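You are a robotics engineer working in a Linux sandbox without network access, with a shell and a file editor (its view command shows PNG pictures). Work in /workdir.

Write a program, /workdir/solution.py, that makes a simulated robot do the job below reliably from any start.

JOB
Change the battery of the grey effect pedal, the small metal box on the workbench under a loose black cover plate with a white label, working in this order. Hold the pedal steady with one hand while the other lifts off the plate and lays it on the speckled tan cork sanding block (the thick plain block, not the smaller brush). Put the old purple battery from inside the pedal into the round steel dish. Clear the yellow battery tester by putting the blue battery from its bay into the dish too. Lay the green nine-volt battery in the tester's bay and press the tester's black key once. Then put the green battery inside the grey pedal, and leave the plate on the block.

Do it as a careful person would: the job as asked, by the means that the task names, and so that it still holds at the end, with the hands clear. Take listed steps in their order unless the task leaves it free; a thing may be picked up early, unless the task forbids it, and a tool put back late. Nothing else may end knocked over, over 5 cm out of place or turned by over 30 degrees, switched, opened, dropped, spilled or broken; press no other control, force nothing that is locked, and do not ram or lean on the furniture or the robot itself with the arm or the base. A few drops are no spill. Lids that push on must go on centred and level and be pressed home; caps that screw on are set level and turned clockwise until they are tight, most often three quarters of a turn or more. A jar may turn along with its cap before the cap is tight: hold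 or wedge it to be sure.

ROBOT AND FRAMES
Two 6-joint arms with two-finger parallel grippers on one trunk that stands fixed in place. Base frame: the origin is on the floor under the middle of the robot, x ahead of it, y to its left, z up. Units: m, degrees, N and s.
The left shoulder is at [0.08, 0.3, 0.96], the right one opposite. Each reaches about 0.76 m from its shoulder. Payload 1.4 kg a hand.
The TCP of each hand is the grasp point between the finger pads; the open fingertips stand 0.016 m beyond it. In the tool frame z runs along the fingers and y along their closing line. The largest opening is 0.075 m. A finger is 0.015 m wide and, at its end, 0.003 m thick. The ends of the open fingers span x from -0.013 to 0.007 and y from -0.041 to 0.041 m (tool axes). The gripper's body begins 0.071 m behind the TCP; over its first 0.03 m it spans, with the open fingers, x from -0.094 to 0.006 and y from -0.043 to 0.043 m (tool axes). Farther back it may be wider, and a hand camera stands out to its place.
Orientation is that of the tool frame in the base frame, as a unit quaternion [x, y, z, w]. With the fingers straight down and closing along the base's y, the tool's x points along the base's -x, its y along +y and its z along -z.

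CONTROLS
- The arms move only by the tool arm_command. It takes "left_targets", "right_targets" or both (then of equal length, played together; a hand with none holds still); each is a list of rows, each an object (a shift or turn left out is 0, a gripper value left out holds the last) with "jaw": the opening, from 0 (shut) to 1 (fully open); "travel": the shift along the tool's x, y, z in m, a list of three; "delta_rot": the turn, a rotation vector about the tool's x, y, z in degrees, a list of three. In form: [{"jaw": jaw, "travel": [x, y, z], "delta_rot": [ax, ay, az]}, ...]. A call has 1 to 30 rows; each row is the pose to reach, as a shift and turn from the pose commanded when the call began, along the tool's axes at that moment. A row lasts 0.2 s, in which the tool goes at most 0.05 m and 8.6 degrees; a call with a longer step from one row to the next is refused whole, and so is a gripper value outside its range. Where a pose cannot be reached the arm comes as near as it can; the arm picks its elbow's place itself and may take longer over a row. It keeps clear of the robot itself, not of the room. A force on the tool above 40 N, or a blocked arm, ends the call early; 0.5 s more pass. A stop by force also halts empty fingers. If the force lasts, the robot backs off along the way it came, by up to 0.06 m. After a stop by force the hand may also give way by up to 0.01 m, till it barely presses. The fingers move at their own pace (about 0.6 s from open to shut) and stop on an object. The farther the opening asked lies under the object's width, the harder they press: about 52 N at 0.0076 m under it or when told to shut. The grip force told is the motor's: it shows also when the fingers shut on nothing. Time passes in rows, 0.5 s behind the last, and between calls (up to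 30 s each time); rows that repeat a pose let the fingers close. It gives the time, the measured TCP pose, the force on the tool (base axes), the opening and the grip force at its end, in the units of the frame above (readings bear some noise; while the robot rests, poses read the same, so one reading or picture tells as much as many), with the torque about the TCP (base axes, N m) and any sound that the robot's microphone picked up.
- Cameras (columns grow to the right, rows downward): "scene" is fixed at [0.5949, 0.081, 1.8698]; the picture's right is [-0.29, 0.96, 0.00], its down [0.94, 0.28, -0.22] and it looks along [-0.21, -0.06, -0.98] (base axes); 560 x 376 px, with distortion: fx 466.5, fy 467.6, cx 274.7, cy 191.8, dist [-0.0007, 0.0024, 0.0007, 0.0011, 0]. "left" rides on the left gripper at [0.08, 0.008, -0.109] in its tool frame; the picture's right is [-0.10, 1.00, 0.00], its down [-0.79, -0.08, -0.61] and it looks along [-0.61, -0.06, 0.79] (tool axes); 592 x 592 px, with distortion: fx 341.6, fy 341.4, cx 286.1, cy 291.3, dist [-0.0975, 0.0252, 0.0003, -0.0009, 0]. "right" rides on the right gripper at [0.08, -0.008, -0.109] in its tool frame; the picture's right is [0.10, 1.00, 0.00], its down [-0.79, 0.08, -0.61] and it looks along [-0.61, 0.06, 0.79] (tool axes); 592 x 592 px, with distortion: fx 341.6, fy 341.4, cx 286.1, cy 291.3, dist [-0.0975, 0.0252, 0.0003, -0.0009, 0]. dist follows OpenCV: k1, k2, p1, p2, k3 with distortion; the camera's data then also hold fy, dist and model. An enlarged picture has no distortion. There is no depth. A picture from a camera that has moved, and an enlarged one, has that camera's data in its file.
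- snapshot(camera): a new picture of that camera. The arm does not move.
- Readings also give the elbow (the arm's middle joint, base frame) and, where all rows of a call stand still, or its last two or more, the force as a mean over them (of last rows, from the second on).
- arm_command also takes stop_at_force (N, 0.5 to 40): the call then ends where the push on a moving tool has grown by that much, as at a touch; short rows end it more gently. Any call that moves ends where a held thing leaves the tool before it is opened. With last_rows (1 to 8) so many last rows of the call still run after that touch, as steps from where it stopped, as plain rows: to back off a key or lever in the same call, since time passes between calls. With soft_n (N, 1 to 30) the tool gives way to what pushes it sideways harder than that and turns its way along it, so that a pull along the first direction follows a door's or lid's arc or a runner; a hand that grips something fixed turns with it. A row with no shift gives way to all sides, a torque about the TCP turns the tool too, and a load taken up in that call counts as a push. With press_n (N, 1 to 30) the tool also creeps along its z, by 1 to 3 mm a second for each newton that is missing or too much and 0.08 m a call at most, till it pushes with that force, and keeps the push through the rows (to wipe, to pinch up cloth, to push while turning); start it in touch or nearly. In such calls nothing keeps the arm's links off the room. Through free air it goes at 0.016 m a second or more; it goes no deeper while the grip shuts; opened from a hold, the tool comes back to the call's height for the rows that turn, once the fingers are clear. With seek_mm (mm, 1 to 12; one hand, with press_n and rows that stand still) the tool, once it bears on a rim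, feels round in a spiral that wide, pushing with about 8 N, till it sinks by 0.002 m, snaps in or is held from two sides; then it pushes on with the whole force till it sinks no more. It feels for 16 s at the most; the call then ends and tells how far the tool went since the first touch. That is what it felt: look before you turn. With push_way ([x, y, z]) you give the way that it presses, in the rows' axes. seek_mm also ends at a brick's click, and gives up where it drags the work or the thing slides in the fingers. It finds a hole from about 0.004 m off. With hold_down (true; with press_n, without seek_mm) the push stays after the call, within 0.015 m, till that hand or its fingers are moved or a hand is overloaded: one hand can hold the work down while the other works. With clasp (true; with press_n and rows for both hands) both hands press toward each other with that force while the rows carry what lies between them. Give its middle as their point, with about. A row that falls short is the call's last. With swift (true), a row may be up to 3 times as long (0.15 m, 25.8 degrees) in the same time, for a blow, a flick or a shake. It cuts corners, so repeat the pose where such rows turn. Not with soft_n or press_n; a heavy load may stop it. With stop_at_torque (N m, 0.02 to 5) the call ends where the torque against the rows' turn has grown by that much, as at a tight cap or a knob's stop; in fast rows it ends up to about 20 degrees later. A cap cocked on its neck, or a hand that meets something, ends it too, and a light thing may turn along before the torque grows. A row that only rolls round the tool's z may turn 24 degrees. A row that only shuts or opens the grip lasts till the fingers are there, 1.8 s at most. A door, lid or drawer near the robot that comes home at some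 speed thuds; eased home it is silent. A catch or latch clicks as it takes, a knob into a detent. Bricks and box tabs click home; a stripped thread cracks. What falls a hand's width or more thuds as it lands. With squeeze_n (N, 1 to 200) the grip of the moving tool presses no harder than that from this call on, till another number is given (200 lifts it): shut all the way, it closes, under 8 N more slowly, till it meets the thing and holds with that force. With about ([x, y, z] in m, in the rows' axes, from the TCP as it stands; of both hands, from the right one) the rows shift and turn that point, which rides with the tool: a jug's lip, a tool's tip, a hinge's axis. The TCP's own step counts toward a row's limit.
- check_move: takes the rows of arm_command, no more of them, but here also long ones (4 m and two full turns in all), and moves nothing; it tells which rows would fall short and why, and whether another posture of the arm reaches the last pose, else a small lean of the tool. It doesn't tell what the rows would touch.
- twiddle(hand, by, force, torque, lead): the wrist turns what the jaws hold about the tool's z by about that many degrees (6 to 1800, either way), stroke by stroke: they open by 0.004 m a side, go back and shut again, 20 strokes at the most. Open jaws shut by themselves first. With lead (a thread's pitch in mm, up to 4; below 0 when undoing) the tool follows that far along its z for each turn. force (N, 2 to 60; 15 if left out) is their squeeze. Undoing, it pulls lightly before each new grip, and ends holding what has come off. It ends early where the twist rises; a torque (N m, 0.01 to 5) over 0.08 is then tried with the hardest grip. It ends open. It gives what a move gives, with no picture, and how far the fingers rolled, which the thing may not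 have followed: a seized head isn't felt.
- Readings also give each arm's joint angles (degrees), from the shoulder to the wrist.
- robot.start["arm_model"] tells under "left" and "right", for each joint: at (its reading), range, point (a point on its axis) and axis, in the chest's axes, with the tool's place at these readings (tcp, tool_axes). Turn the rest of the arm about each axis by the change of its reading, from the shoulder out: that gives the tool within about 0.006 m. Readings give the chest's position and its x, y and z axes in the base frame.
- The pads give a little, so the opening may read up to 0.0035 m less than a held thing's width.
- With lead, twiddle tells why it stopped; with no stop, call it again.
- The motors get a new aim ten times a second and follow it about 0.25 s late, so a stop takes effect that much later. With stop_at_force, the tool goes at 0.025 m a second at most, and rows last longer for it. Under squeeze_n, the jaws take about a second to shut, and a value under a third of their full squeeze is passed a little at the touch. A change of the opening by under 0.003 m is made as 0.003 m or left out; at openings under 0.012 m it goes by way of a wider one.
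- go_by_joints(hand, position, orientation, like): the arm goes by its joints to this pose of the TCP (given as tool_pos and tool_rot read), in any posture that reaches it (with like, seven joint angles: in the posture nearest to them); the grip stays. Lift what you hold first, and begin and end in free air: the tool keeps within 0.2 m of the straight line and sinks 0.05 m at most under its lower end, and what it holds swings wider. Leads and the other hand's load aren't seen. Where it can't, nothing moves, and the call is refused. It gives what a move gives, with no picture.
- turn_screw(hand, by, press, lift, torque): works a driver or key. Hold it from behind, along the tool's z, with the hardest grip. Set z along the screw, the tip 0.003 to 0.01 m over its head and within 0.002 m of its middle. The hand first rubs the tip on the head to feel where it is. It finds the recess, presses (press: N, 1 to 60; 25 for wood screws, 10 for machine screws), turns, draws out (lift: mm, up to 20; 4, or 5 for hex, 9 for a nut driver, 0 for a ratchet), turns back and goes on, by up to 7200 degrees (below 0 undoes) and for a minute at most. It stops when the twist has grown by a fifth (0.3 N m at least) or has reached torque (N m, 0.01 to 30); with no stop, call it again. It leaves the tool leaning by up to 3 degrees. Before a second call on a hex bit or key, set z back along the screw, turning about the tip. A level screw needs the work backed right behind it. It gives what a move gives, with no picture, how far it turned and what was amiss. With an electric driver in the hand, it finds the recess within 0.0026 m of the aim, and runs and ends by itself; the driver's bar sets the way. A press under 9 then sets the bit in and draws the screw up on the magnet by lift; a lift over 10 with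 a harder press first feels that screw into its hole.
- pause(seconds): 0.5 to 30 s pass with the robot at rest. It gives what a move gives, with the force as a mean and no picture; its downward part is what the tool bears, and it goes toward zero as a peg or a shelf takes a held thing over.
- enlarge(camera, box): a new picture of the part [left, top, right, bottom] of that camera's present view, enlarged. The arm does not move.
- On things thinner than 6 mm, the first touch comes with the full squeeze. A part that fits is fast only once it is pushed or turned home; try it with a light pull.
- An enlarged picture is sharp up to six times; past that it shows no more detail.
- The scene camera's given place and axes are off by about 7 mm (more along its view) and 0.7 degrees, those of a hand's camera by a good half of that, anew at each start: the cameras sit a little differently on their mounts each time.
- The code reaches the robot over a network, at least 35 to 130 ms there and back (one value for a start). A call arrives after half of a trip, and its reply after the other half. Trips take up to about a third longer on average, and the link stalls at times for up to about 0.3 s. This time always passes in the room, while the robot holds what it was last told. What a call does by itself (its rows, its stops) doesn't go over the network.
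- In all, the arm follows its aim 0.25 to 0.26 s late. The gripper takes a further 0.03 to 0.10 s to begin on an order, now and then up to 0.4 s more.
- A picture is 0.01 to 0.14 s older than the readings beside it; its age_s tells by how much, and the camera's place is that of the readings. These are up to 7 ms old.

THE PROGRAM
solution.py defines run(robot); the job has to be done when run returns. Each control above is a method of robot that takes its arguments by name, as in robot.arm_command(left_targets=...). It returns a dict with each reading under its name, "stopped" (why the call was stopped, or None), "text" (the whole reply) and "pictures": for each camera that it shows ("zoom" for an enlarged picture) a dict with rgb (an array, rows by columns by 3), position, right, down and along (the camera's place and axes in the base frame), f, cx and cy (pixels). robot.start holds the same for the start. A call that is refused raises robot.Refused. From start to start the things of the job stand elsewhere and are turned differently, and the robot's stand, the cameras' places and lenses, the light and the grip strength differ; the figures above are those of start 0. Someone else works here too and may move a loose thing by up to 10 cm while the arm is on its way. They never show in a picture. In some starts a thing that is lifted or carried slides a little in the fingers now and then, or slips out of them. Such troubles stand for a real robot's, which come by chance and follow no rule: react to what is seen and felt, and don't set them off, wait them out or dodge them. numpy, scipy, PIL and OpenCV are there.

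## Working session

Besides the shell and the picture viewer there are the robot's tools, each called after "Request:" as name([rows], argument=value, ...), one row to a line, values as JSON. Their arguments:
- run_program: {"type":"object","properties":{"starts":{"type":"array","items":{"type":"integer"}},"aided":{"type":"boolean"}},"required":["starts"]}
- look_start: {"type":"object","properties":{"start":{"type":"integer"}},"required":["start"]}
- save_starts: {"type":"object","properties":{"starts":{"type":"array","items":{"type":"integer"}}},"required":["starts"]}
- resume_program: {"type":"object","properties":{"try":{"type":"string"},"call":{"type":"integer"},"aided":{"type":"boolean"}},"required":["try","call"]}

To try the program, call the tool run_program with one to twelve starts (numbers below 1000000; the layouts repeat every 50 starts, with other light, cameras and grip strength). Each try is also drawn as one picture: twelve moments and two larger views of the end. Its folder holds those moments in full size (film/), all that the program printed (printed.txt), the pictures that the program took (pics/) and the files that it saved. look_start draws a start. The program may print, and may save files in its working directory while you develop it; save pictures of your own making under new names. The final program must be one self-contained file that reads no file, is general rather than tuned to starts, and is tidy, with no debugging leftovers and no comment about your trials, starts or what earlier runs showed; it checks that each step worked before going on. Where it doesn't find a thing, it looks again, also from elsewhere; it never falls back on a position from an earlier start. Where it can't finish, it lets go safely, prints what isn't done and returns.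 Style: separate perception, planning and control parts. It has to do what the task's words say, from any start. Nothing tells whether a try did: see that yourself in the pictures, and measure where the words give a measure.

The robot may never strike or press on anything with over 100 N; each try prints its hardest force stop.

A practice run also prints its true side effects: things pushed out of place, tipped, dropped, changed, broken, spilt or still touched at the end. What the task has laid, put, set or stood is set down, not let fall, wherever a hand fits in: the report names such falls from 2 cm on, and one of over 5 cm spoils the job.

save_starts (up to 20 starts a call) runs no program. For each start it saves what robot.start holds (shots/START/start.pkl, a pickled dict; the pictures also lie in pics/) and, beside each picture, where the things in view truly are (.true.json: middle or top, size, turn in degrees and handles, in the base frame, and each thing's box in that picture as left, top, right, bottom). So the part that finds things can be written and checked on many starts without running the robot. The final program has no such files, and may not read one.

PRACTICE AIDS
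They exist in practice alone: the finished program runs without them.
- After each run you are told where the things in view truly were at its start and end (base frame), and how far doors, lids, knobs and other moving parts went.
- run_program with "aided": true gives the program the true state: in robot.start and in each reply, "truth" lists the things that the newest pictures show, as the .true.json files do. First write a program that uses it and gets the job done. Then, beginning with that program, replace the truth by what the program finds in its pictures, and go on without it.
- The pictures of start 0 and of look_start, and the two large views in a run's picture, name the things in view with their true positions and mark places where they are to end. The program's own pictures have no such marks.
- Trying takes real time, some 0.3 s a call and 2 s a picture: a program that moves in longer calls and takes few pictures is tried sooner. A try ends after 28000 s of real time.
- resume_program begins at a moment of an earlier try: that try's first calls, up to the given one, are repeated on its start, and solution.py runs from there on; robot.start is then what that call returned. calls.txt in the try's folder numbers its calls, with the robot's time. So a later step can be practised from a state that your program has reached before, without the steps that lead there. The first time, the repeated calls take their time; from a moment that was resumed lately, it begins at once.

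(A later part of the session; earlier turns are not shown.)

```bash
cd /workdir; cat src/42_grasps.py src/60_drive.py src/62_hand.py
```

```text
# ======================================================================================
# Planning: grasps, places and routes
# ======================================================================================

SAFE_HEIGHT = BENCH + 0.062
TIP = np.array([0.75, 0.0, 16.0]) * MM
Move = collections.namedtuple("Move", "cost hand anchor tool opening")
Move.__doc__ = "A tool pose in the frame of the thing `anchor`, and the opening to go with it."


@functools.lru_cache(None)
def fingertips(pitch, depth, level):
    """The tool pose whose fingers reach `depth` below z = 0, centred on x = 0 at z = -level."""
    R = lean(0, pitch)
    outline = np.array([(6.5, 0, -40), (6.5, 0, 16), (-5, 0, 16), (-49, 0, -32)]) * MM @ R.T
    height = -depth - outline[:, 2].min()
    above = outline[:, 2] + height + level
    crossings = [np.interp(0, sorted(above[k:k + 2]), outline[k:k + 2, 0][np.argsort(above[k:k + 2])])
                 for k in range(3) if above[k] * above[k + 1] < 0]
    return Pose((-np.mean(crossings), 0, height), R)


def upright(thing):
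    """A turn that renames the thing's axes so that z points up, and its half sizes then."""
    up = int(np.argmax(np.abs(thing.pose.R[2])))
    order = [(up + 1) % 3, (up + 2) % 3, up]
    R = np.eye(3)[:, order] * ([1, 1, 1] if thing.pose.R[2, up] > 0 else [1, -1, -1])
    return Pose(R=R), thing.shape.extent[order]


def grasps(thing, few=False):
    """Ways to take a box from above: their costs, and the tool's poses in the box's frame."""
    axes, half = upright(thing)
    thin, costs, grips = half[2] < 3 * MM, [], []
    depths = {9: 0, 2.5: 3} if thin else {7: 0.3} if few else {11: 0, 8: 0.15, 6: 0.5, 4.5: 1.0}
    for quarter in range(4):
        length, width = half[quarter % 2], 2 * half[1 - quarter % 2]
        if width > OPENING - 2 * MM:
            continue
        frame = axes @ Pose(R=turn(Z, 90 * quarter))
        shifts = np.arange(-52, 53, 2) if thin else (0, -7, 7) if length > 0.02 and not few else (0,)
        for pitch, (depth, cost), shift in itertools.product(range(-30, 55, 5), depths.items(), shifts):
            tool = fingertips(pitch, depth * MM, min(half[2], depth * MM / 2))
            costs.append(cost + (pitch / 50) ** 2 + (0.012 if thin else 0.04) * abs(shift))
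            grips.append(frame @ tool.shifted((shift * MM, 0, half[2])))
    return np.array(costs), Pose.stack(grips)


def width_at(thing, grip):
    return 2 * thing.shape.extent[np.argmax(np.abs(grip.R[:, 1]))]


def openings(thing, grip, spares):
    return {min(OPENING, round(width_at(thing, grip) + spare * MM, 3)) for spare in spares}


def lowest(balls, pose):
    return (pose(balls[:, :3])[:, 2] - balls[:, 3]).min()


class Planner:
    """Chooses tool poses that an arm reaches with room around the hand."""

    RELAY = 2.5

    def __init__(self, scene):
        self.scene = scene

    def headroom(self, pose, balls, *but):
        """How far to raise a pose for its balls to be over everything near it."""
        return max(0.0, self.scene.skyline(pose.p, 0.04, *but) + 6 * MM - lowest(balls, pose))

    def lift(self, thing, pose):
        return max(0.02, self.headroom(pose, thing.shape.balls, thing))

    @staticmethod
    def strain(hand, tools, lift):
        """The cost of nearing the arm's limits at each pose or on the way up from it."""
        margin = np.minimum(*(hand.calibration.solve(tools.raised(z))[1] for z in (0, lift)))
        return np.where(margin > 4, np.maximum(22 - margin, 0) ** 2 / 220, np.inf)

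    def ranked(self, hand, anchor, costs, tools, lift, obstacles, widths, limit=np.inf):
        """Moves in the order of their cost, which grows as the gaps beside the hand narrow.

        `tools` are in the anchor's frame; `widths(tool)` gives the openings to choose from.
        """
        placed = anchor.pose @ tools
        costs, ready = costs + self.strain(hand, placed, lift), []
        for k in np.argsort(costs)[:400]:
            while ready and ready[0][0] <= costs[k]:
                yield heapq.heappop(ready)[2]
            if costs[k] >= limit:
                break
            options = [(np.inf, 0)]
            for opening in widths(tools[k]):
                balls = hand_balls(opening, hand.sign)
                gap = clearance(balls, placed[k].raised(3 * MM), obstacles, 7 * MM) / MM
                if gap > 0.7 and clearance(balls, placed[k], obstacles, MM) > -0.2 * MM:
                    options.append((costs[k] + (7 - gap) ** 2 / 12, opening))
            cost, opening = min(options)
            if cost < limit:
                heapq.heappush(ready, (cost, k, Move(cost, hand, anchor, tools[k], opening)))
        for _, _, move in sorted(ready):
            yield move

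    def picks(self, hand, thing, costs, grips, screens=(), limit=np.inf):
        obstacles = [t for t in self.scene.standing() if t.name != thing.name] + [thing, *screens]
        return self.ranked(hand, thing, costs, grips, self.lift(thing, thing.pose), obstacles,
                           lambda grip: openings(thing, grip, (5, 8, 14)), limit)

    def place(self, hand, thing, grip, goal, screens=(), limit=np.inf):
        """The best way to set down a thing held at `grip` (the tool's pose in its frame)."""
        costs, spots = goal.spots(thing)
        if not len(costs):
            return None
        lift = self.lift(thing, goal.anchor.pose @ spots[0])
        return next(self.ranked(hand, goal.anchor, costs, spots @ grip, lift,
                                self.scene.standing(thing) + list(screens),
                                lambda _: openings(thing, grip, (4, 10)), limit), None)

    def transfer(self, hands, thing, goal, screens=()):
        """The best pick that also lets the hand set the thing down at the goal, or None."""
        choice, limit, options = None, np.inf, grasps(thing)
        for hand in hands:
            for pick in self.picks(hand, thing, *options, screens):
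                if pick.cost >= limit:
                    break
                place = self.place(hand, thing, pick.tool, goal, screens, limit - pick.cost)
                if place:
                    limit = pick.cost + place.cost
                    choice = pick._replace(cost=limit)
        return choice

    def relay(self, hands, thing, goal, places, limit):
        """A stop on the bench that gets the thing to the goal in two carries, or None."""
        costs, grips = grasps(thing, few=True)
        legs = np.full((2, len(hands), len(costs)), np.inf)
        for (h, hand), k in itertools.product(enumerate(hands), range(len(costs))):
            first = next(self.picks(hand, thing, costs[k:k + 1], grips[k:k + 1]), None)
            second = self.place(hand, thing, grips[k], goal, limit=6)
            legs[:, h, k] = first.cost if first else np.inf, costs[k] + second.cost if second else np.inf
        stops = [(self.RELAY + 4 * max(0, 1 - room / 0.06), OnBench(self.scene, xy, yaw))
                 for xy, room in places for yaw in range(0, 360, 30)]
        if not stops:
            return None
        rests = Pose.stack([stop.anchor.pose @ stop.resting(thing) for _, stop in stops])
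        strains = np.array([self.strain(hand, rests[:, None] @ grips, 0.03) for hand in hands])
        bounds = [cost for cost, _ in stops] + (legs[:, :, None] + strains).min((1, 3)).sum(0)
        choice = None
        for k in np.argsort(bounds)[:250]:
            if bounds[k] >= limit:
                break
            cost, stop = stops[k]
            cost += stop.crowding(thing, stop.resting(thing), 0.012)
            for leg in legs:
                moves = [next(self.picks(hand, thing.at(rests[k]), leg[h], grips, limit=limit - cost), None)
                         for h, hand in enumerate(hands) if cost < limit]
                cost += min([move.cost for move in moves if move], default=np.inf)
            if cost < limit:
                limit, choice = cost, stop
        return choice

    def hold(self, hand):
        """A pinch on a corner of the pedal's wall that the plate leaves free."""
        costs, tools = [], []
        for sx, sy, skew, pitch, way in itertools.product(
                (1, -1), (1, -1), (-15, -8, 0, 8, 15), range(10, 55, 5), (90, -90)):
            corner = Pose(np.array([56.2 * sx, 32.2 * sy, 24]) * MM,
                          turn(Z, math.degrees(math.atan2(sy, sx)) + way + skew))
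            costs.append((skew / 15) ** 2 + (pitch / 50) ** 2)
            tools.append(corner @ fingertips(pitch, 9 * MM, 0.0))
        return next(self.ranked(hand, self.scene.pedal, np.array(costs), Pose.stack(tools), 0.02,
                                self.scene.standing(), lambda _: (0.022, 0.026)), None)

    def press(self, hand):
        """The shut fingertips on the middle of the tester's key."""
        tester = self.scene.tester
        yaws, pitches = np.mgrid[-60:61:15, 5:50:5].reshape(2, -1)
        tools = Pose.stack([Pose(KEY, turn(Z, yaw - tester.pose.yaw)) @ fingertips(pitch, 0.0, -MM)
                            for yaw, pitch in zip(yaws, pitches)])
        return next(self.ranked(hand, tester, (pitches / 30) ** 2 + (yaws / 150) ** 2, tools, 0.02,
                                self.scene.standing(tester), lambda _: (0.0,)), None)

    @staticmethod
    def viewpoint(hand, point, distance):
        """Joint angles from which the hand's camera has a good look at a point, or None."""
        bearing = math.degrees(math.atan2(*(point - hand.drive.model.points[0])[1::-1]))
        for pitch in range(0, 45, 4):
            R = lean(0.6 * bearing, pitch)
            tool = Pose(point - R @ [0.028, 0, distance], R)
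            q, margin = hand.calibration.solve(
                tool.raised(max(0, SAFE_HEIGHT + 0.015 - lowest(hand.balls(), tool))))
            if margin > 10:
                return q
        return None

    @staticmethod
    def route(hand, goal, screens):
        """Joint waypoints to a place above `goal`, raised at the shoulder till the way is clear."""
        balls = hand.balls()

        def risen(q, height):
            while lowest(balls, hand.calibration.pose(q)) < height and q[1] > -60:
                q = q - np.eye(6)[1] * 0.4
            return q
        for height in SAFE_HEIGHT + np.arange(16) * 0.008:
            a, b = risen(hand.drive.q, height), risen(goal, height)
            poses = [hand.calibration.pose(a + (b - a) * share) for share in np.linspace(0, 1, 15)]
            if all(lowest(balls, pose) > SAFE_HEIGHT - 2 * MM
                   and clearance(balls, pose, screens) > 4 * MM for pose in poses[1:-1]):
                break
        return [a, b, risen(goal, SAFE_HEIGHT)]


# ======================================================================================
# Control: driving the joints
# ======================================================================================

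class Mishap(Exception):
    """Something went otherwise than planned; the step can be tried again."""


class Stuck(Exception):
    """The job cannot go on."""


class Drive:
    """Moves one arm's joints to where they are wanted, allowing for their friction.

    A joint rests short of its command by `PLAY`, on the side it came from, plus a `bias`.
    """

    PLAY = np.array([0.15, 0.5, 0.4, 0.33, 0.2, 0.2])

    def __init__(self, robot, side):
        self.robot, self.side = robot, side
        chest = Pose(robot.start["chest position"], np.array(robot.start["chest axes"]).T)
        self.model = Kinematics(robot.start["arm_model"][side], chest)
        self.lag, self.bias = np.zeros(6), np.zeros(6)
        self.read(robot.start)

    def read(self, reply):
        def get(name):
            return reply[f"{self.side}_{name}"]
        self.tool = Pose(get("tool_pos"), Rotation.from_quat(get("tool_rot")).as_matrix())
        q = np.array(get("joint angles"))[self.model.joints]
        tool, slopes = self.model.slopes(q)
        self.q = q + np.linalg.pinv(slopes[:3]) @ (self.tool.p - tool.p)
        self.opening, self.force = get("gripper_width"), np.array(get("contact_force"))

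    def _commands(self, path, speed):
        """Joint commands, one for each row, that lead along the path."""
        lag, start, commands = self.lag, self.q, []
        for goal in path:
            way = goal - start
            poses = [self.model.forward(start + way * share)[0] for share in np.linspace(0, 1, 7)]
            shift, angle = 6 * np.max([a.gap(b) for a, b in zip(poses, poses[1:])], 0)
            count = max(1, math.ceil(shift / (0.2 * speed)), math.ceil(angle / 5.5))
            slack = self.bias + np.sign(way) * self.PLAY - lag
            lag = lag + np.clip(slack, -2 * np.abs(way), 2 * np.abs(way))
            if way.any():
                commands += [start + way * share + lag for share in np.r_[1:count + 1, count] / count]
            start = goal
        return commands

    def _play(self, rows, **options):
        reply = self.robot.arm_command(**{f"{self.side}_targets": rows}, **options)
        self.read(reply)
        self.reply = reply
        return reply["stopped"] or next((key for key in reply if "out of reach" in key), None)

    def follow(self, path, speed=0.15, free=True, **options):
        """Go through joint waypoints; gives the reason if the arm stopped early."""
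        last_way = path[-1] - (self.q if len(path) == 1 else path[-2])
        commands = self._commands(path, speed)
        for first in range(0, len(commands), 30):
            origin, rows = self.model.forward(self.q + self.lag)[0].inverse(), []
            for command in commands[first:first + 30]:
                step = origin @ self.model.forward(command)[0]
                rows.append({"travel": step.p.tolist(), "delta_rot": np.degrees(rotvec(step.R)).tolist()})
            stopped = self._play(rows, **options)
            self.lag = self.bias.copy() if stopped else command - self.q
            if stopped:
                return stopped
        if free:
            self.bias += 0.6 * (np.abs(last_way) > 0.5) * np.clip(path[-1] - self.q, -1, 1)
        return None

    def jaws(self, opening, squeeze=None):
        command, options = self.q + self.lag, {"squeeze_n": squeeze} if squeeze else {}
        stopped = self._play([{"jaw": float(np.clip(opening / OPENING, 0, 1))}], **options)
        self.lag = self.bias.copy() if stopped else command - self.q


# ======================================================================================
# Control: a hand with its camera
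# ======================================================================================

class Hand:
    """Moves a gripper in true coordinates, and knows what it holds."""

    def __init__(self, robot, side):
        self.robot, self.side, self.sign = robot, side, 1 if side == "left" else -1
        self.drive = Drive(robot, side)
        self.calibration = Calibration(self.drive.model)
        self.mount = self.drive.tool.inverse() @ View(robot.start["pictures"][side]).pose
        self.load, self.grip = None, None

    @property
    def pose(self):
        return self.calibration.pose(self.drive.q)

    def balls(self):
        balls = hand_balls(round(self.drive.opening, 3), self.sign)
        if self.load is None:
            return balls
        load = self.load.shape.balls
        return np.vstack([balls, np.c_[self.grip.local(load[:, :3]), load[:, 3]]])

    def tip_balls(self):
        return self.balls()[:, 3] == 0

    def obstacle(self):
        return Thing(f"{self.side} hand", hand_shape(self.drive.opening, self.sign), self.pose)

    # Seeing

    def calibrate_mount(self):
        """Fix the camera's place on the hand by where it sees the fingertips."""
        view = View(self.robot.enlarge(camera=self.side, box=[156, 150, 426, 420])["pictures"]["zoom"])
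        view.pose = self.drive.tool.inverse() @ view.pose
        fingers = Thing("fingers", fingers_shape(self.drive.opening), Pose())
        fit = Fit(view, spread(4.5 * MM, 0.35), [(fingers, spread(0, 0))]).search()
        if fit.quality(fingers) < 0.65:
            return False
        self.mount = fit.camera
        return True

    def view(self):
        view = View(self.robot.snapshot(camera=self.side)["pictures"][self.side])
        view.pose = self.pose @ self.mount
        balls = hand_balls(round(self.drive.opening, 3), self.sign)
        fingers, body = balls[:, 3] == 0, (balls[:, 3] > 0) & (balls[:, 0] < 0) & (balls[:, 2] > -0.1)
        for part in (fingers & (balls[:, 1] > 0), fingers & (balls[:, 1] < 0), body):
            view.cover(self.pose(balls[part, :3]), balls[part, 3] + 1.5 * MM)
        return view

    def hide_in(self, view):
        """Mark this arm as hiding part of another camera's picture."""
        joints, balls = self.drive.model.forward(self.drive.q)[1], self.balls()
        for k in range(1, 4):
            view.cover(joints[k:k + 2], np.full(2, 0.045))
        for part in (balls[:, 2] > -0.06, (balls[:, 2] <= -0.06) & (balls[:, 0] < 0), balls[:, 0] >= 0.02):
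            view.cover(self.pose(balls[part, :3]), balls[part, 3] + 4 * MM)

    # Moving

    def angles(self, pose):
        q, margin = self.calibration.solve(pose)
        if margin < 0.5:
            raise Mishap(f"the {self.side} arm does not reach there")
        return q

    def follow(self, path, speed, **options):
        stopped = self.drive.follow(path, speed, **options)
        if self.load is not None:
            self.load.pose = self.pose @ self.grip.inverse()
            if not self.has_load():
                lost, self.load, self.grip = self.load, None, None
                lost.held, lost.pose = False, None
                raise Mishap(f"the {lost.name} slipped out of the {self.side} hand")
        if stopped:
            raise Mishap(f"the {self.side} arm stopped: {stopped}")

    def go(self, pose, speed=0.06, **options):
        """Move the tool along a straight line."""
        count = math.ceil(max(self.pose.gap(pose)[0], MM) / 0.025)
        way = [self.angles(self.pose.toward(pose, (k + 1) / count)) for k in range(count)]
        self.follow(way, speed, **options)

    def rise(self, by, speed=0.06):
        """Straight up as far as the arm reaches, else up at the shoulder."""
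        goal = self.pose.raised(by)
        if self.calibration.solve(goal)[1] > 2:
            self.go(goal, speed)
        else:
            self.follow([self.drive.q - np.eye(6)[1] * by / 0.008], speed)

    def miss(self, goal):
        """How far the tool is from a goal: across the fingers, along them, in height, in heading."""
        across = unit(goal.R[:, 1] * [1, 1, 0])
        error, along = goal.p - self.pose.p, np.cross(across, Z)
        return np.array([error @ across, error @ along, error[2],
                         math.degrees(math.asin(self.pose.R[:, 1] @ along))])

    def trim(self, goal, tolerance):
        """Small sideways corrections, made at the wrist, where friction matters least."""
        for _ in range(4):
            miss = self.miss(goal)[[0, 1, 3]]
            if (np.abs(miss) < 0.6 * np.array([tolerance, 1.5 * tolerance, 1.2])).all():
                return
            across = unit(goal.R[:, 1] * [1, 1, 0])
            slopes = self.drive.model.slopes(self.drive.q)[1][:, 3:]
            slopes = np.array([across @ slopes[:3] / MM, np.cross(across, Z) @ slopes[:3] / MM,
                               np.degrees(slopes[5])])
            step = np.linalg.solve(slopes.T @ slopes + 0.05 * np.eye(3),
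                                   slopes.T @ (miss * [1 / MM, 1 / MM, 1]))
            self.follow([self.drive.q + np.r_[0, 0, 0, 0.9 * np.clip(step, -2, 2)]], 0.03, free=False)

    def steer(self, goal, tolerance):
        """Bring the tool closer to a goal; tells whether it was there already."""
        miss, angle = np.abs(self.miss(goal)), self.pose.gap(goal)[1]
        if (miss < [tolerance, 1.5 * tolerance + 0.5 * MM, 4 * MM, 1.2 + tolerance / MM / 2]).all() and angle < 4:
            return True
        if miss[:3].max() > 4 * MM or angle > 3:
            self.go(goal)
        self.trim(goal, tolerance)
        return False

    def lower(self, point, **options):
        """Down to a point, keeping the tool's attitude; ends early on meeting something hard."""
        self.go(Pose(point, self.pose.R), 0.025, free=False, stop_at_force=22, **options)

    # Gripping

    def open(self, opening):
        if self.load is not None:
            self.load.held, self.load.doubt, self.load, self.grip = False, TOUCHED, None, None
        if abs(opening - self.drive.opening) > 1.5 * MM:
            self.drive.jaws(opening)

    def has_load(self):
        return -7 * MM < self.drive.opening - width_at(self.load, self.grip) < 4 * MM

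    def take(self, thing, squeeze):
        """Shut the fingers on a thing, which centres it between them."""
        self.drive.jaws(0.0, squeeze)
        seat = self.pose.inverse() @ thing.pose
        axis = seat.R[:, np.argmax(np.abs(seat.R[1]))]
        seat = Pose(seat.p * [1, 0, 1], seat.nudged(np.r_[0, 0, 0, np.cross(axis * np.sign(axis[1]), Y)]).R)
        self.load, self.grip = thing, seat.inverse()
        if not self.has_load():
            self.load, self.grip, thing.doubt = None, None, TUMBLED
            raise Mishap(f"the {self.side} hand missed the {thing.name}")
        thing.held = True
```

```bash
cd /workdir; cat src/70_job.py dev/dbg.py dev/build.sh dev/viz.py
```

```text
# ======================================================================================
# Control: the job
# ======================================================================================

class Misplaced(Mishap):
    """A thing is not where the plan had it."""


class Job:
    def __init__(self, robot):
        self.robot, self.scene = robot, Scene()
        self.planner = Planner(self.scene)
        self.left, self.right = self.hands = Hand(robot, "left"), Hand(robot, "right")
        self.holder, self.places = None, []

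    def free_hands(self):
        return [hand for hand in self.hands if hand is not self.holder]

    def screens(self, hand):
        return [other.obstacle() for other in self.hands if other is not hand]

    # Looking

    def look(self, hand, *wanted):
        """One picture from a hand: it places the hand, its load and the things in view.

        Gives the things that it shows; those `wanted` are sought all over it if need be.
        """
        view, screens = hand.view(), self.screens(hand)
        if hand.load is not None:
            self.check_grip(hand, view)
            screens.append(hand.load)
        camera_spread = hand.calibration.expect(hand.drive.q, view.pose)
        fit, seen = self.scene.track(view, camera_spread, screens)
        camera = fit.camera if fit else view.pose
        if [t for t in wanted if t not in seen and self.scene.find(t, view, camera, screens)]:
            fit, seen = self.scene.track(view, camera_spread, screens)
        if fit:
            hand.calibration.learn(hand.drive.q, fit)
        if hand.load is not None:
            hand.load.pose = hand.pose @ hand.grip.inverse()
        return seen

    def check_grip(self, hand, view):
        """Measure how the load sits in the fingers: it may slide and swing between them."""
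        load, slopes = hand.load, np.kron(np.eye(2), hand.pose.R)
        load.pose = hand.pose @ hand.grip.inverse()
        slopes[:3, 3:] = np.cross(hand.pose.R.T, load.pose.p - hand.pose(TIP)).T
        slide = np.diag(np.r_[3 * MM, 0.8 * MM, 3 * MM, np.radians([1.5, 8, 1.5])] ** 2)
        fit = Fit(view, spread(0, 0), [(load, slopes @ slide @ slopes.T)],
                  self.scene.standing()).search(draws=10, keep=2)
        if fit.quality(load) > 0.5:
            load.pose = fit.pose_of(load)
            hand.grip = load.pose.inverse() @ hand.pose

    def survey(self, *wanted):
        """A picture from the fixed camera; gives the things that it shows."""
        view = View(self.robot.snapshot(camera="scene")["pictures"]["scene"])
        for hand in self.hands:
            hand.hide_in(view)
        fit, seen = self.scene.track(view, spread(3 * MM, 0.2), close=False)
        camera = fit.camera if fit else view.pose
        self.overview = view, camera
        return seen + [t for t in wanted if t not in seen and self.scene.find(t, view, camera)]

    def sweep(self, thing):
        """Pass the hands' cameras over the bench until one of them shows the thing."""
        for x, y in ((0.42, 0.12), (0.42, -0.12), (0.54, 0.2), (0.54, -0.2), (0.36, 0.3), (0.36, -0.3),
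                     (0.52, 0.02), (0.52, -0.02), (0.33, 0.02)):
            if self.look_at(np.array([x, y, BENCH]), thing, 0.16):
                return True
        return False

    def look_at(self, point, thing, distance, hand=None):
        """Take a look at a point with the given hand or the nearer one; tells if the thing is seen."""
        for viewer in sorted(self.free_hands(), key=lambda h: (h is not hand, -h.sign * point[1])):
            q = self.planner.viewpoint(viewer, point, distance)
            if q is not None:
                self.travel(viewer, q)
                return thing in self.look(viewer, thing)
        return False

    def locate(self, thing):
        """Find a thing that is not where it was believed to be."""
        self.park(*self.free_hands())
        if thing not in self.survey(thing) and not self.sweep(thing):
            raise Stuck(f"the {thing.name} is nowhere to be seen")

    def inspect(self, thing, hand=None):
        """Measure a thing from close by."""
        for attempt, distance in enumerate((0.105, 0.135, 0.08)):
            if thing.pose is None or attempt:
                self.locate(thing)
            if self.look_at(thing.pose.p, thing, distance, hand):
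                return
        raise Stuck(f"the {thing.name} cannot be made out from close by")

    # Moving

    def travel(self, hand, q):
        """Over everything to a place above `q`, once the other hand is out of the way."""
        self.park(*(other for other in self.free_hands() if other is not hand))
        self._travel(hand, q)

    def _travel(self, hand, q):
        hand.follow(self.planner.route(hand, q, self.screens(hand)), 0.15 if hand.load is None else 0.11)

    def park(self, *hands):
        for hand in hands:
            rest = Pose((0.27, 0.34 * hand.sign, 1.06), lean(0, 15))
            if hand.pose.gap(rest)[0] > 0.04:
                self._travel(hand, hand.angles(rest))

    def approach(self, move, aim, tolerance, last_gap, trusted=False):
        """Line the hand up over aim(), which is asked anew after each look.

        It looks from on high, from just over the things nearby, and from `last_gap` over the aim.
        """
        hand, planned = move.hand, aim()
        wanted = [move.anchor] * (move.anchor in self.scene.things)
        entry = max(last_gap, self.planner.headroom(planned, hand.balls()[hand.tip_balls()]))
        self.travel(hand, hand.angles(planned.raised(entry)))

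        def check(strict):
            seen = self.look(hand, *wanted * strict)
            shift, angle = aim().gap(planned)
            if shift > 0.015 or angle > 10 or (strict and not trusted and wanted and wanted[0] not in seen):
                raise Misplaced(f"the {move.anchor.name} is not where it was")
        check(True)
        hand.follow([hand.angles(aim().raised(entry))], 0.06)
        for gap in (entry, last_gap) if entry > last_gap + 8 * MM else (entry,):
            if gap < entry:
                hand.lower(aim().raised(gap).p)
            for _ in range(6):
                check(False)
                if hand.steer(aim().raised(gap), tolerance):
                    break

    # Handling things

    def pick(self, move, trusted):
        hand, thing = move.hand, move.anchor

        def aim():
            return thing.pose @ move.tool
        hand.open(move.opening)
        depth = self.scene.skyline(thing.pose.p, MM, *self.scene.standing(thing)) - lowest(
            hand.balls()[hand.tip_balls()], aim())
        spare = (move.opening - width_at(thing, move.tool)) / 2
        self.approach(move, aim, float(np.clip(spare / 3, 0.6 * MM, 1.2 * MM)), depth + 5 * MM, trusted)
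        hand.lower(aim().p)
        lift = self.planner.lift(thing, thing.pose)
        hand.take(thing, 40)
        hand.rise(lift)

    def put(self, hand, goal):
        thing, balls = hand.load, hand.load.shape.balls
        self.look(hand)
        for attempt in range(4):
            goal.forget()
            move = self.planner.place(hand, thing, hand.grip, goal, self.screens(hand))
            if move is None:
                raise Mishap(f"no way to set the {thing.name} down at the {goal.anchor.name}")
            spot = move.tool @ hand.grip.inverse()

            def aim(R=None):
                """The planned tool pose, shifted for how the load now sits in the fingers."""
                tool, wanted = goal.anchor.pose @ move.tool, goal.anchor.pose @ spot
                tool = Pose(tool.p, tool.R if R is None else R)
                actual = tool @ hand.grip.inverse()
                return tool.shifted([*(wanted.p - actual.p)[:2], lowest(balls, wanted) - lowest(balls, actual)])
            try:
                self.approach(move, aim, goal.tolerance, self.planner.lift(thing, goal.anchor.pose @ spot), attempt > 1)
                break
            except Misplaced:
                self.inspect(goal.anchor, hand)
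        else:
            raise Mishap(f"the {goal.anchor.name} does not stay in its place")
        hand.lower(aim(hand.pose.R).p - Z * 1.5 * MM)
        hand.open(move.opening)
        thing.pose = self.scene.settled(thing)
        hand.rise(self.planner.headroom(hand.pose, hand.balls()[hand.tip_balls()]))

    def plan(self, thing, goal):
        """The next carry: its pick, and its goal, which may be a stop on the way."""
        goal.forget()
        hands = self.free_hands()
        screens = [self.holder.obstacle()] if self.holder else []
        pick = self.planner.transfer(hands, thing, goal, screens)
        if thing in self.scene.batteries and (pick is None or pick.cost > 6):
            self.park(*hands)
            self.survey()
            stop = self.planner.relay(hands, thing, goal, self.scene.bare_places(*self.overview),
                                      np.inf if pick is None else pick.cost)
            first = stop and self.planner.transfer(hands, thing, stop)
            if first:
                return first, stop
        if pick is None:
            raise Stuck(f"no hand can take the {thing.name} to the {goal.anchor.name}")
        return pick, goal

    def move(self, thing, goal, hand=None):
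        """Get a thing to its goal, and see that it is there."""
        self.inspect(goal.anchor)
        doubts = 0
        for _ in range(8):
            try:
                self.inspect(thing, hand)
                if goal.met(thing):
                    return
                pick, stop = self.plan(thing, goal)
                self.pick(pick, doubts > 1)
                self.put(pick.hand, stop)
                hand = pick.hand
            except Mishap as mishap:
                print(f"{mishap}; trying again")
                doubts += isinstance(mishap, Misplaced)
                self.recover()
        raise Stuck(f"the {thing.name} does not get to the {goal.anchor.name}")

    def recover(self):
        for hand in self.free_hands():
            hand.rise(self.planner.headroom(hand.pose, hand.balls()[hand.tip_balls()]) + 5 * MM)

    def hold_pedal(self):
        hand, pedal = self.right, self.scene.pedal
        self.inspect(pedal, hand)
        move = self.planner.hold(hand)
        if move is None:
            raise Stuck("the pedal cannot be held")
        hand.open(move.opening)
        self.approach(move, lambda: pedal.pose @ move.tool, 1.0 * MM, 15 * MM)
        hand.lower((pedal.pose @ move.tool).p)
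        hand.drive.jaws(0.0, 12)
        self.holder, self.hold_opening = hand, move.opening
        for thing in (pedal, self.scene.plate):
            thing.doubt = TOUCHED

    def release_pedal(self):
        hand, self.holder = self.holder, None
        hand.open(self.hold_opening)
        hand.rise(0.02)
        self.scene.pedal.doubt = TOUCHED

    def press_key(self):
        hand, tester = self.right, self.scene.tester
        move = self.planner.press(hand)
        hand.open(0.0)
        self.approach(move, lambda: tester.pose @ move.tool, 1.2 * MM, 8 * MM)
        hand.lower((tester.pose @ move.tool).p - Z * 6 * MM)
        self.look(hand)
        hand.rise(0.02)

    def prepare(self):
        for hand in self.hands:
            if hand.pose.p[2] < 1.0:
                hand.go(Pose((0.28, 0.3 * hand.sign, 1.0), lean(0, 4)), 0.12)
        self.park(*self.hands)
        self.survey(*self.scene.things)
        for hand in self.hands:
            for x, y in ((0.44, 0.1), (0.48, 0.24), (0.42, 0.34)):
                self.travel(hand, self.planner.viewpoint(hand, np.array([x, y * hand.sign, BENCH]), 0.16))
                if hand.calibrate_mount():
                    break
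            self.look(hand)

    def run(self):
        scene = self.scene
        self.prepare()
        self.inspect(scene.block)
        self.hold_pedal()
        self.move(scene.plate, OnBlock(scene, scene.block))
        self.release_pedal()
        self.move(scene.purple, InDish(scene, scene.dish))
        self.move(scene.blue, InDish(scene, scene.dish))
        self.move(scene.green, InBay(scene, scene.tester))
        self.press_key()
        self.move(scene.green, InPedal(scene, scene.pedal))
        self.park(*self.hands)


# ---- debugging harness (not part of the final program)
import pickle, time, traceback, builtins
np.set_printoptions(suppress=True,precision=1,linewidth=200)
_out=open('trace.txt','w')
def note(*a): builtins.print(*a,file=_out,flush=True)
_NAMES={'grey effect pedal':'pedal','pedal base plate':'plate','battery tester':'tester','sanding block':'block','steel parts dish':'dish','old nine-volt battery':'purple battery','blue nine-volt battery':'blue battery','green nine-volt battery':'green battery'}
class Spy:
    def __init__(s,robot): s.r=robot; s.start=robot.start; s.Refused=robot.Refused; s.n=0; s.truth={}; s.pic=None; s.views=[]
    def __getattr__(s,n):
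        def f(**k):
            r=getattr(s.r,n)(**k); s.n+=1
            for t in r.get('truth',[]) or []:
                if t['name'] in _NAMES: s.truth[_NAMES[t['name']]]=t
            if r.get('pictures'): s.pic=list(r['pictures'].values())[0]; s.picn=s.n
            if n=='arm_command':
                h='left' if 'left_targets' in k else 'right'; rows=k[h+'_targets']
                extra=[f'{kk}={str(v)[:90]}' for kk,v in r.items() if v and not kk.startswith(('left_','right_','chest','text','pictures','clock','truth'))]
                note(f"   #{s.n} t={r['clock']:.0f} {h} rows={len(rows)}",f"jaw={rows[0]['jaw']*75:.1f}" if 'jaw' in rows[0] else '',np.array(r[h+'_tool_pos'])*1e3,'w=%.1f g=%.0f F='%(r[h+'_gripper_width']*1e3,r[h+'_gripper_force']),np.array(r[h+'_contact_force']),*extra)
            return r
        return f
def _ypr(T):
    y=T.R[:,1]; yaw=math.degrees(math.atan2(-y[0],y[1])); f=turn(Z,yaw)[:,0]; z=T.R[:,2]
    return f'yaw {yaw:.0f} pitch {math.degrees(math.atan2(z@f,-z[2])):.0f} roll {math.degrees(math.asin(y[2])):.0f}'
def _mv(m):
    if m is None: return 'None'
    T=m.anchor.pose@m.tool
    return f'{m.hand.side} {m.anchor.name} cost {m.cost:.2f} at {T.p*1e3} {_ypr(T)} open {m.opening*1e3:.0f}'
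def _wrap(cls,name,before=None,after=None):
    f=getattr(cls,name)
    def g(self,*a,**k):
        if before: before(self,*a,**k)
        t=time.process_time(); r=f(self,*a,**k)
        if after: after(self,r,time.process_time()-t,*a,**k)
        return r
    setattr(cls,name,g)
_fits=[]
for _n in('search','refine'): _wrap(Fit,_n,after=lambda f,r,t,*a,**k:_fits.append(f) if not _fits or _fits[-1] is not f else None)
def _draw(job,tag):
    if not _fits: return
    im=np.uint8(255*(_fits[-1].view.rgb[:,:,::-1]/255)**0.8); im[_fits[-1].view.covered]//=2; im=cv2.resize(im,None,fx=1.5,fy=1.5,interpolation=cv2.INTER_CUBIC); done=set()
    for f in _fits[::-1]:
        for t,e in zip(f.things,f.edges()):
            if t.name in done or not len(e): continue
            done.add(t.name); o,s=e.match(f.view,2)
            for p,oo,ss in zip(e.pixels,o,s):
                q=(p+.5)*1.5-.5; cv2.circle(im,(int(q[0]*16),int(q[1]*16)),16,(0,255,0) if ss>.5 and abs(oo)<1.5 else (0,0,255),-1,cv2.LINE_AA,4)
    cv2.imwrite(f'v{job.robot.picn:03d}_{tag}.jpg',im,[1,88])
def _things(job,seen):
    Q={}
    for f in _fits:
        for t in f.things:
            if t.name in f.matched: Q[t.name]=(f.quality(t),f.seen[t.name])
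    o=[]
    for t in job.scene.things:
        if t.name in Q:
            tr=job.robot.truth.get(t.name); e=''
            if tr and t.pose is not None: e=f" e{(t.pose.p-tr['centre'])*1e3}{wrap(t.pose.yaw-tr['yaw'],360 if 'batt' in t.name else 180):.0f}" if t.name!='dish' else f" e{(t.pose.p-tr['centre'])*1e3}"
            o.append(f"{t.name[:3]}{'' if t in seen else '*' if t.held else '?'} {Q[t.name][0]:.2f}/{Q[t.name][1]}{e}")
    return ' | '.join(o)
def _prelook(job,hand,*w): _fits.clear(); hand.before=hand.pose; job.state=pickle.dumps([(t.name,t.pose and (t.pose.p,t.pose.R),t.doubt,t.held) for t in job.scene.things])
def _look(job,seen,t,hand,*w):
    note(f'  look #{job.robot.picn} {hand.side} {t:.1f}s corr',hand.before.twist_to(hand.pose)*np.r_[[1e3]*3,[57.3]*3],_things(job,seen)); _draw(job,hand.side)
    if hand.load is not None: G=hand.grip.inverse(); note('     grip',G.p*1e3,_ypr(hand.pose),'load tilt',np.degrees(np.arcsin(hand.load.pose.R[2,:2])))
_wrap(Job,'look',_prelook,_look)
_wrap(Job,'survey',lambda j,*w:_fits.clear(),lambda j,seen,t,*w:(note(f'  survey #{j.robot.picn} {t:.1f}s',_things(j,seen)),_draw(j,'scene')))
_wrap(Hand,'calibrate_mount',lambda h:_fits.clear(),lambda h,r,t:note('  mount',h.side,r,h.mount.p*1e3,_fits[-1].quality(_fits[-1].things[0])))
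_wrap(Hand,'steer',lambda h,g,tol:note('  steer miss',h.miss(g)*[1e3,1e3,1e3,1],'angle %.1f'%h.pose.gap(g)[1]))
_wrap(Hand,'lower',None,lambda h,r,t,p,**k:note('  lowered; left over',(p-h.pose.p)*1e3))
_wrap(Job,'approach',lambda j,m,*a,**k:note(' approach',_mv(m)))
_wrap(Job,'plan',None,lambda j,r,t,*a:note(f' plan {t:.1f}s',_mv(r[0]),'->',r[1].anchor.name,r[1].anchor.pose.p*1e3))
for _n in('move','inspect','locate','sweep'): _wrap(Job,_n,lambda j,t,*a,_n=_n,**k:note(_n.upper(),t.name))
def print(*a): builtins.print(*a); note('PRINT',*a)
def run(robot):
    t=time.time()
    try: Job(Spy(robot)).run()
    except Exception: note(traceback.format_exc()); builtins.print(traceback.format_exc()[-500:])
    builtins.print('real time %.0f'%(time.time()-t))
#!/bin/bash
# build.sh [extra files]: concatenates src (and extras) into solution.py, and src alone into dev/sol.py
cd /workdir
cat src/*.py > dev/sol.py
cat src/*.py "$@" > solution.py
import sys; sys.path.insert(0,'/workdir/dev')
from sol import *
from util import loadlog, mont
import json, pickle, glob
def draw(fit,scale=1,crop=False):
    im=cv2.resize(np.uint8(255*(fit.view.rgb[:,:,::-1]/255)**0.8),None,fx=scale,fy=scale,interpolation=cv2.INTER_CUBIC)
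    px=[]
    for e in fit.edges():
        if not len(e): continue
        o,s=e.match(fit.view,2); px.append(e.pixels)
        for p,oo,ss in zip(e.pixels,o,s):
            q=(p+.5)*scale-.5
            cv2.circle(im,(int(q[0]*16),int(q[1]*16)),18,(0,255,0) if ss>.5 and abs(oo)<1.3 else (0,0,255),-1,cv2.LINE_AA,4)
    if crop and px:
        px=np.concatenate(px)*scale; a=np.maximum(px.min(0)-25,0).astype(int); b=(px.max(0)+25).astype(int); im=im[a[1]:b[1],a[0]:b[0]]
    return im
NAMES={'grey effect pedal':'pedal','pedal base plate':'plate','battery tester':'tester','sanding block':'block','steel parts dish':'dish','old nine-volt battery':'purple','blue nine-volt battery':'blue','green nine-volt battery':'green'}
def shape_of(n):
    return battery_shape(n) if n in('purple','blue','green') else globals()[n+'_shape']()
def truth_things(lst):
    out={}
    for t in lst:
        n=NAMES.get(t['name'])
        if n:
            c=list(t['centre']); 
            if 'foot_top_z' in t: c[2]=np.mean(t['foot_top_z'])
            out[n]=Thing(n,shape_of(n),Pose(c,turn(Z,t['yaw'])))
    return out
def truth0(i):
    l=[]
    for c in ('left','right','scene'): l+=json.load(open(f'/workdir/shots/{i%50}/pics/000_{c}.true.json'))['things']
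    T=truth_things(l)
    if 'tester' not in T: T['tester']=Thing('tester',tester_shape(),Pose(T['pedal'].pose.p*[1,1,0]+[.05,-.18,.893],turn(Z,-90)))
    return T
def readpose(r,h): return Pose(r[h+'_tool_pos'],Rotation.from_quat(r[h+'_tool_rot']).as_matrix())
```

```bash
cd /workdir; sed -e 's/ \(left\|right\) joints allow.*\]//' runs/010_start0/trace.txt | sed -n '162,228p' | cut -c1-330
```

```text
  survey #108 2.3s pla 0.73/206 e[-0.9 -9.3  0.5]1 | ped 0.94/250 e[-2.1 -6.2  1. ]0 | tes 0.81/198 e[-4.1 -5.3  3.9]0 | dis 0.98/180 e[-0.5 -8.2 -0.9] | pur 0.98/39 e[ 72.1 192.4 -12. ]87 | blu 0.38/46 e[ 0.4 -8.5  6.5]1 | gre 0.95/39 e[ 0.8 -7.5  1. ]-0
   #109 t=199 left rows=13  [ 567.1  229.7 1043.8] w=30.2 g=0 F= [ 0.5 -0.2  1.1]
  look #110 left 2.6s corr [-0.4  0.6  0.8 -0.1 -0.1  0. ] ped 0.92/32 e[-1.5 -6.1  1. ]0 | dis 0.89/180 e[-0.6 -8.  -1. ] | pur 0.98/29 e[ 71.9 191.4 -12. ]87 | blu 0.66/43 e[-9.3 -7.2  6.5]-4
MOVE green battery
INSPECT tester
   #111 t=205 left rows=13  [ 273.7  349.1 1060.7] w=30.2 g=0 F= [ 2.  -0.4  1.8]
   #112 t=208 right rows=14  [ 544.2 -155.1 1003.3] w=51.8 g=0 F= [-10.3  -4.4  -5.5]
  look #113 right 0.4s corr [-0.6 -0.7  0.9 -0.1  0.   0. ] ped 0.88/105 e[-1.6 -5.   1.1]0 | tes 0.88/220 e[-3.6 -6.   3.8]0
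INSPECT green battery
   #114 t=210 right rows=6  [444.9 -75.2 991.2] w=51.8 g=0 F= [2.8 0.3 0. ]
  look #115 right 0.9s corr [ 2.3  1.9 -1.8 -0.2 -0.  -0.1] pla 0.90/163 e[-1.8 -8.7  0.5]-0 | ped 0.95/182 e[-1.3 -7.   1. ]1 | tes 0.90/184 e[-3.1 -6.   3.9]0 | gre 0.98/39 e[ 0.2 -6.6  1. ]-0
   #116 t=216 right rows=14  [ 270.  -334.9 1058. ] w=51.8 g=0 F= [2.5 0.4 2.6]
  survey #117 1.3s pla 0.73/206 e[-1.8 -8.7  0.5]-0 | ped 0.94/250 e[-1.3 -7.   1. ]1 | tes 0.81/198 e[-3.1 -6.   3.9]0 | dis 0.98/180 e[-0.6 -8.  -1. ] | pur 0.80/28 e[ 71.9 191.4 -12. ]87 | blu 0.97/39 e[-9.3 -7.2  6.5]-4 | gre 0.95/39 e[ 0.2 -6.6  1. ]-0
 plan 3.1s right green battery cost 0.09 at [446.  -77.4 903.6] yaw 14 pitch 15 roll -0 open 62 -> bench [ 456. -228.  880.]
   #118 t=219 right rows=1 jaw=62.0 [ 269.1 -335.1 1057.1] w=61.8 g=0 F= [2.  0.5 1.2]
 approach right green battery cost 0.09 at [446.  -77.4 903.6] yaw 14 pitch 15 roll -0 open 62
   #119 t=222 right rows=15  [451.8 -72.1 962.2] w=61.8 g=0 F= [-8.4 -5.3 -4.3]
  look #120 right 0.8s corr [-1.5 -0.6  0.4 -0.2 -0.1  0.1] pla 0.82/121 e[-1.5 -8.9  0.6]-0 | ped 0.93/172 e[-1. -7.  1.]0 | tes 0.89/133 e[-3.3 -5.7  3.9]1 | gre 0.99/39 e[ 0.6 -6.3  1. ]0
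   #121 t=225 right rows=5  [450.3 -71.5 921.9] w=61.8 g=0 F= [-1.4 -0.3  0. ]
  look #122 right 0.9s corr [ 1.3 -0.8 -0.6  0.1  0.  -0.2] pla 0.88/76 e[-1.1 -8.8  0.7]-0 | ped 0.85/98 e[-1.  -6.6  1. ]1 | tes 0.89/79 e[-3.8 -5.7  3.9]1 | dis 0.61/78 e[-1.5 -7.8 -1.1] | gre 0.98/39 e[ 0.6 -6.2  1. ]0
  steer miss [-0.1 -1.2 -4.6 -0.1] angle 0.5
   #123 t=227 right rows=2  [449.4 -71.8 916.9] w=61.8 g=0 F= [2.4 0.8 2.6]
  look #124 right 0.6s corr [ 0.2  0.1  0.2 -0.   0.   0. ] pla 0.88/73 e[-0.8 -8.9  0.7]-0 | ped 0.87/86 e[-1.  -6.6  1. ]1 | tes 0.85/76 e[-4.1 -5.7  3.8]1 | dis 0.61/74 e[-1.7 -8.  -1.1] | gre 0.99/39 e[ 0.6 -6.   1. ]0
  steer miss [ 0.1 -0.5  0.3  0.1] angle 0.1
   #125 t=229 right rows=5  [449.3 -71.6 901.2] w=61.8 g=0 F= [-0.4  1.1  1.7]
  lowered; left over [-0.5 -0.3 -1. ]
   #126 t=230 right rows=1 jaw=0.0 [448.2 -71.8 898.3] w=47.2 g=35 F= [-4.1 -2.  -0.6]
   #127 t=232 right rows=3  [447.4 -73.  916.4] w=47.2 g=36 F= [-2.4 -2.  -2.7]
  look #128 right 0.5s corr [-0.2 -0.1 -0.5  0.   0.1  0. ] pla 0.88/73 e[-0.7 -8.9  0.7]-0 | ped 0.77/99 e[-0.9 -6.3  1. ]1 | tes 0.78/120 e[-4.  -5.7  3.9]1 | dis 0.62/84 e[-1.7 -8.2 -1.2] | gre* 0.96/30 e[ 1.4 -6.2  0.6]0
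     grip [-0.6 -0.  13.2] yaw 14 pitch 14 roll -0 load tilt [-0.2  0.4]
 approach right bench cost 0.00 at [ 452.6 -230.   901.1] yaw 30 pitch 15 roll 0 open 52
   #129 t=235 right rows=13  [ 456.2 -223.   960. ] w=47.2 g=36 F= [4.4 0.9 0.8]
  look #130 right 0.4s corr [-0.5  2.7  1.3  0.4 -0.6  0.3] ped 0.83/149 e[-1.4 -5.8  1.1]1 | tes 0.82/150 e[-3.4 -6.8  3.8]0 | gre* 0.86/29 e[ 2.5 -3.3  0.2]0
     grip [-1.   0.1 13.7] yaw 30 pitch 22 roll -2 load tilt [-2.4 -4.6]
   #131 t=237 right rows=5  [ 452.8 -227.   917.1] w=47.2 g=36 F= [-3.4 -0.6 -1.1]
  look #132 right 0.3s corr [ 1.  -0.2 -0.1 -0.   0.2  0.1] ped 0.79/102 e[-1.3 -5.7  1.1]1 | tes 0.93/49 e[-3.8 -6.8  3.8]0 | gre* 0.96/29 e[ 2.3 -4.2  0.7]0
     grip [-0.6 -0.1 13.2] yaw 30 pitch 15 roll 0 load tilt [0.  1.2]
  steer miss [-0.1  0.7  0.1 -0.3] angle 0.4
   #133 t=240 right rows=6  [ 454.9 -227.2  897.1] w=47.2 g=35 F= [0.2 0.6 3.6]
  lowered; left over [-1.4  0.4 -1.4]
   #134 t=241 right rows=1 jaw=52.0 [ 455.3 -227.2  897.1] w=52.2 g=0 F= [0.8 1.5 2. ]
   #135 t=242 right rows=3  [ 455.4 -227.   911.8] w=52.2 g=0 F= [ 0.  -0.2 -3.1]
INSPECT green battery
   #136 t=244 right rows=9  [ 457.4 -224.9  995. ] w=52.2 g=0 F= [-3.  -0.6 -1.7]
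  look #137 right 0.4s corr [-0.4 -2.1  0.3 -0.   0.1 -0.2] ped 0.90/134 e[-1.2 -5.8  1.1]1 | tes 0.78/123 e[-3.8 -6.1  3.8]0 | gre 0.99/39 e[ 1.6 -6.1  0.5]0
 plan 0.4s right green battery cost 1.40 at [ 455.8 -228.6  905.6] yaw 120 pitch -25 roll 0 open 40 -> tester [ 566.2 -156.1  896.8]
   #138 t=246 right rows=1 jaw=40.0 [ 457.5 -225.8  994.8] w=40.0 g=0 F= [-3.4 -1.4 -1.4]
 approach right green battery cost 1.40 at [ 455.8 -228.6  905.6] yaw 120 pitch -25 roll 0 open 40
   #139 t=251 right rows=23  [ 461.8 -219.5  960.9] w=40.0 g=0 F= [2.6 2.3 0.6]
  look #140 right 0.5s corr [-2.5  1.2 -0.8  0.8  0.5 -0. ] ped 0.86/113 e[-1.7 -5.8  1.1]1 | tes 0.87/236 e[-1.2 -5.9  3.8]0 | gre 0.97/43 e[-0.  -6.5  0.5]0
   #141 t=253 right rows=5  [ 460.3 -220.9  921.4] w=40.0 g=0 F= [ 0.6 -0.6  0.9]
  look #142 right 0.5s corr [ 0.4 -0.3  0.4 -0.1  0.1  0. ] ped 0.66/44 e[-1.7 -5.7  1.1]1 | tes 0.85/87 e[-1.  -5.7  3.7]0 | gre 0.93/43 e[-0.5 -6.6  0.5]-0
  steer miss [ 2.6 -0.7 -3.  -0.6] angle 1.0
   #143 t=255 right rows=2  [ 456.3 -223.9  919.1] w=40.0 g=0 F= [-1.4 -2.2  0.2]
   #144 t=256 right rows=2  [ 458.3 -223.   919.4] w=40.0 g=0 F= [-1.3 -1.   0.7]
  look #145 right 0.4s corr [ 0.1  0.3  0.2 -0.1 -0.  -0.1] ped 0.97/37 e[-2.4 -5.6  1.1]1 | tes 0.85/85 e[-0.7 -5.9  3.7]0 | gre 0.88/43 e[-0.3 -6.6  0.5]-1
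  steer miss [-0.2 -0.1 -1.2 -0.3] angle 0.3
   #146 t=258 right rows=5  [ 459.5 -222.6  905.6] w=40.0 g=0 F= [0.1 0.6 1.9]
  lowered; left over [-1.  -0.4 -1.4]
   #147 t=259 right rows=1 jaw=0.0 [ 459.4 -223.   904.4] w=25.2 g=35 F= [2.2 1.7 1.5]
   #148 t=260 right rows=3  [ 458.4 -223.   921.2] w=25.2 g=35 F= [-3.7 -2.  -3.6]
  look #149 right 0.4s corr [-0.2 -0.3  0.5 -0.1  0.  -0. ] ped 0.98/21 e[-2.4 -5.3  1.2]1 | tes 0.85/85 e[-0.4 -5.8  3.6]0 | gre* 0.98/17 e[-0.9 -6.6  2. ]0
     grip [-5.7 -0.1 15.1] yaw 120 pitch -25 roll 0 load tilt [-1.2  0.1]
 approach right tester cost 1.28 at [ 549.5 -130.9  926.7] yaw -89 pitch -24 roll 7 open 30
   #150 t=268 right rows=30  [ 470.5 -158.4  973. ] w=25.2 g=35 F= [-6.5 -1.6 -3.9]
   #151 t=272 right rows=19  [ 553.2 -125.6  965.8] w=25.2 g=34 F= [ 1.3 -0.2  1.1]
  look #152 right 0.5s corr [-0.2 -1.6  0.3 -0.7 -0.1  0.6] ped 0.96/49 e[-1.8 -5.3  1.2]1 | tes 0.97/98 e[-1.  -5.6  3.7]0 | gre* 1.00/17 e[-0.9 -7.9  2.2]1
```

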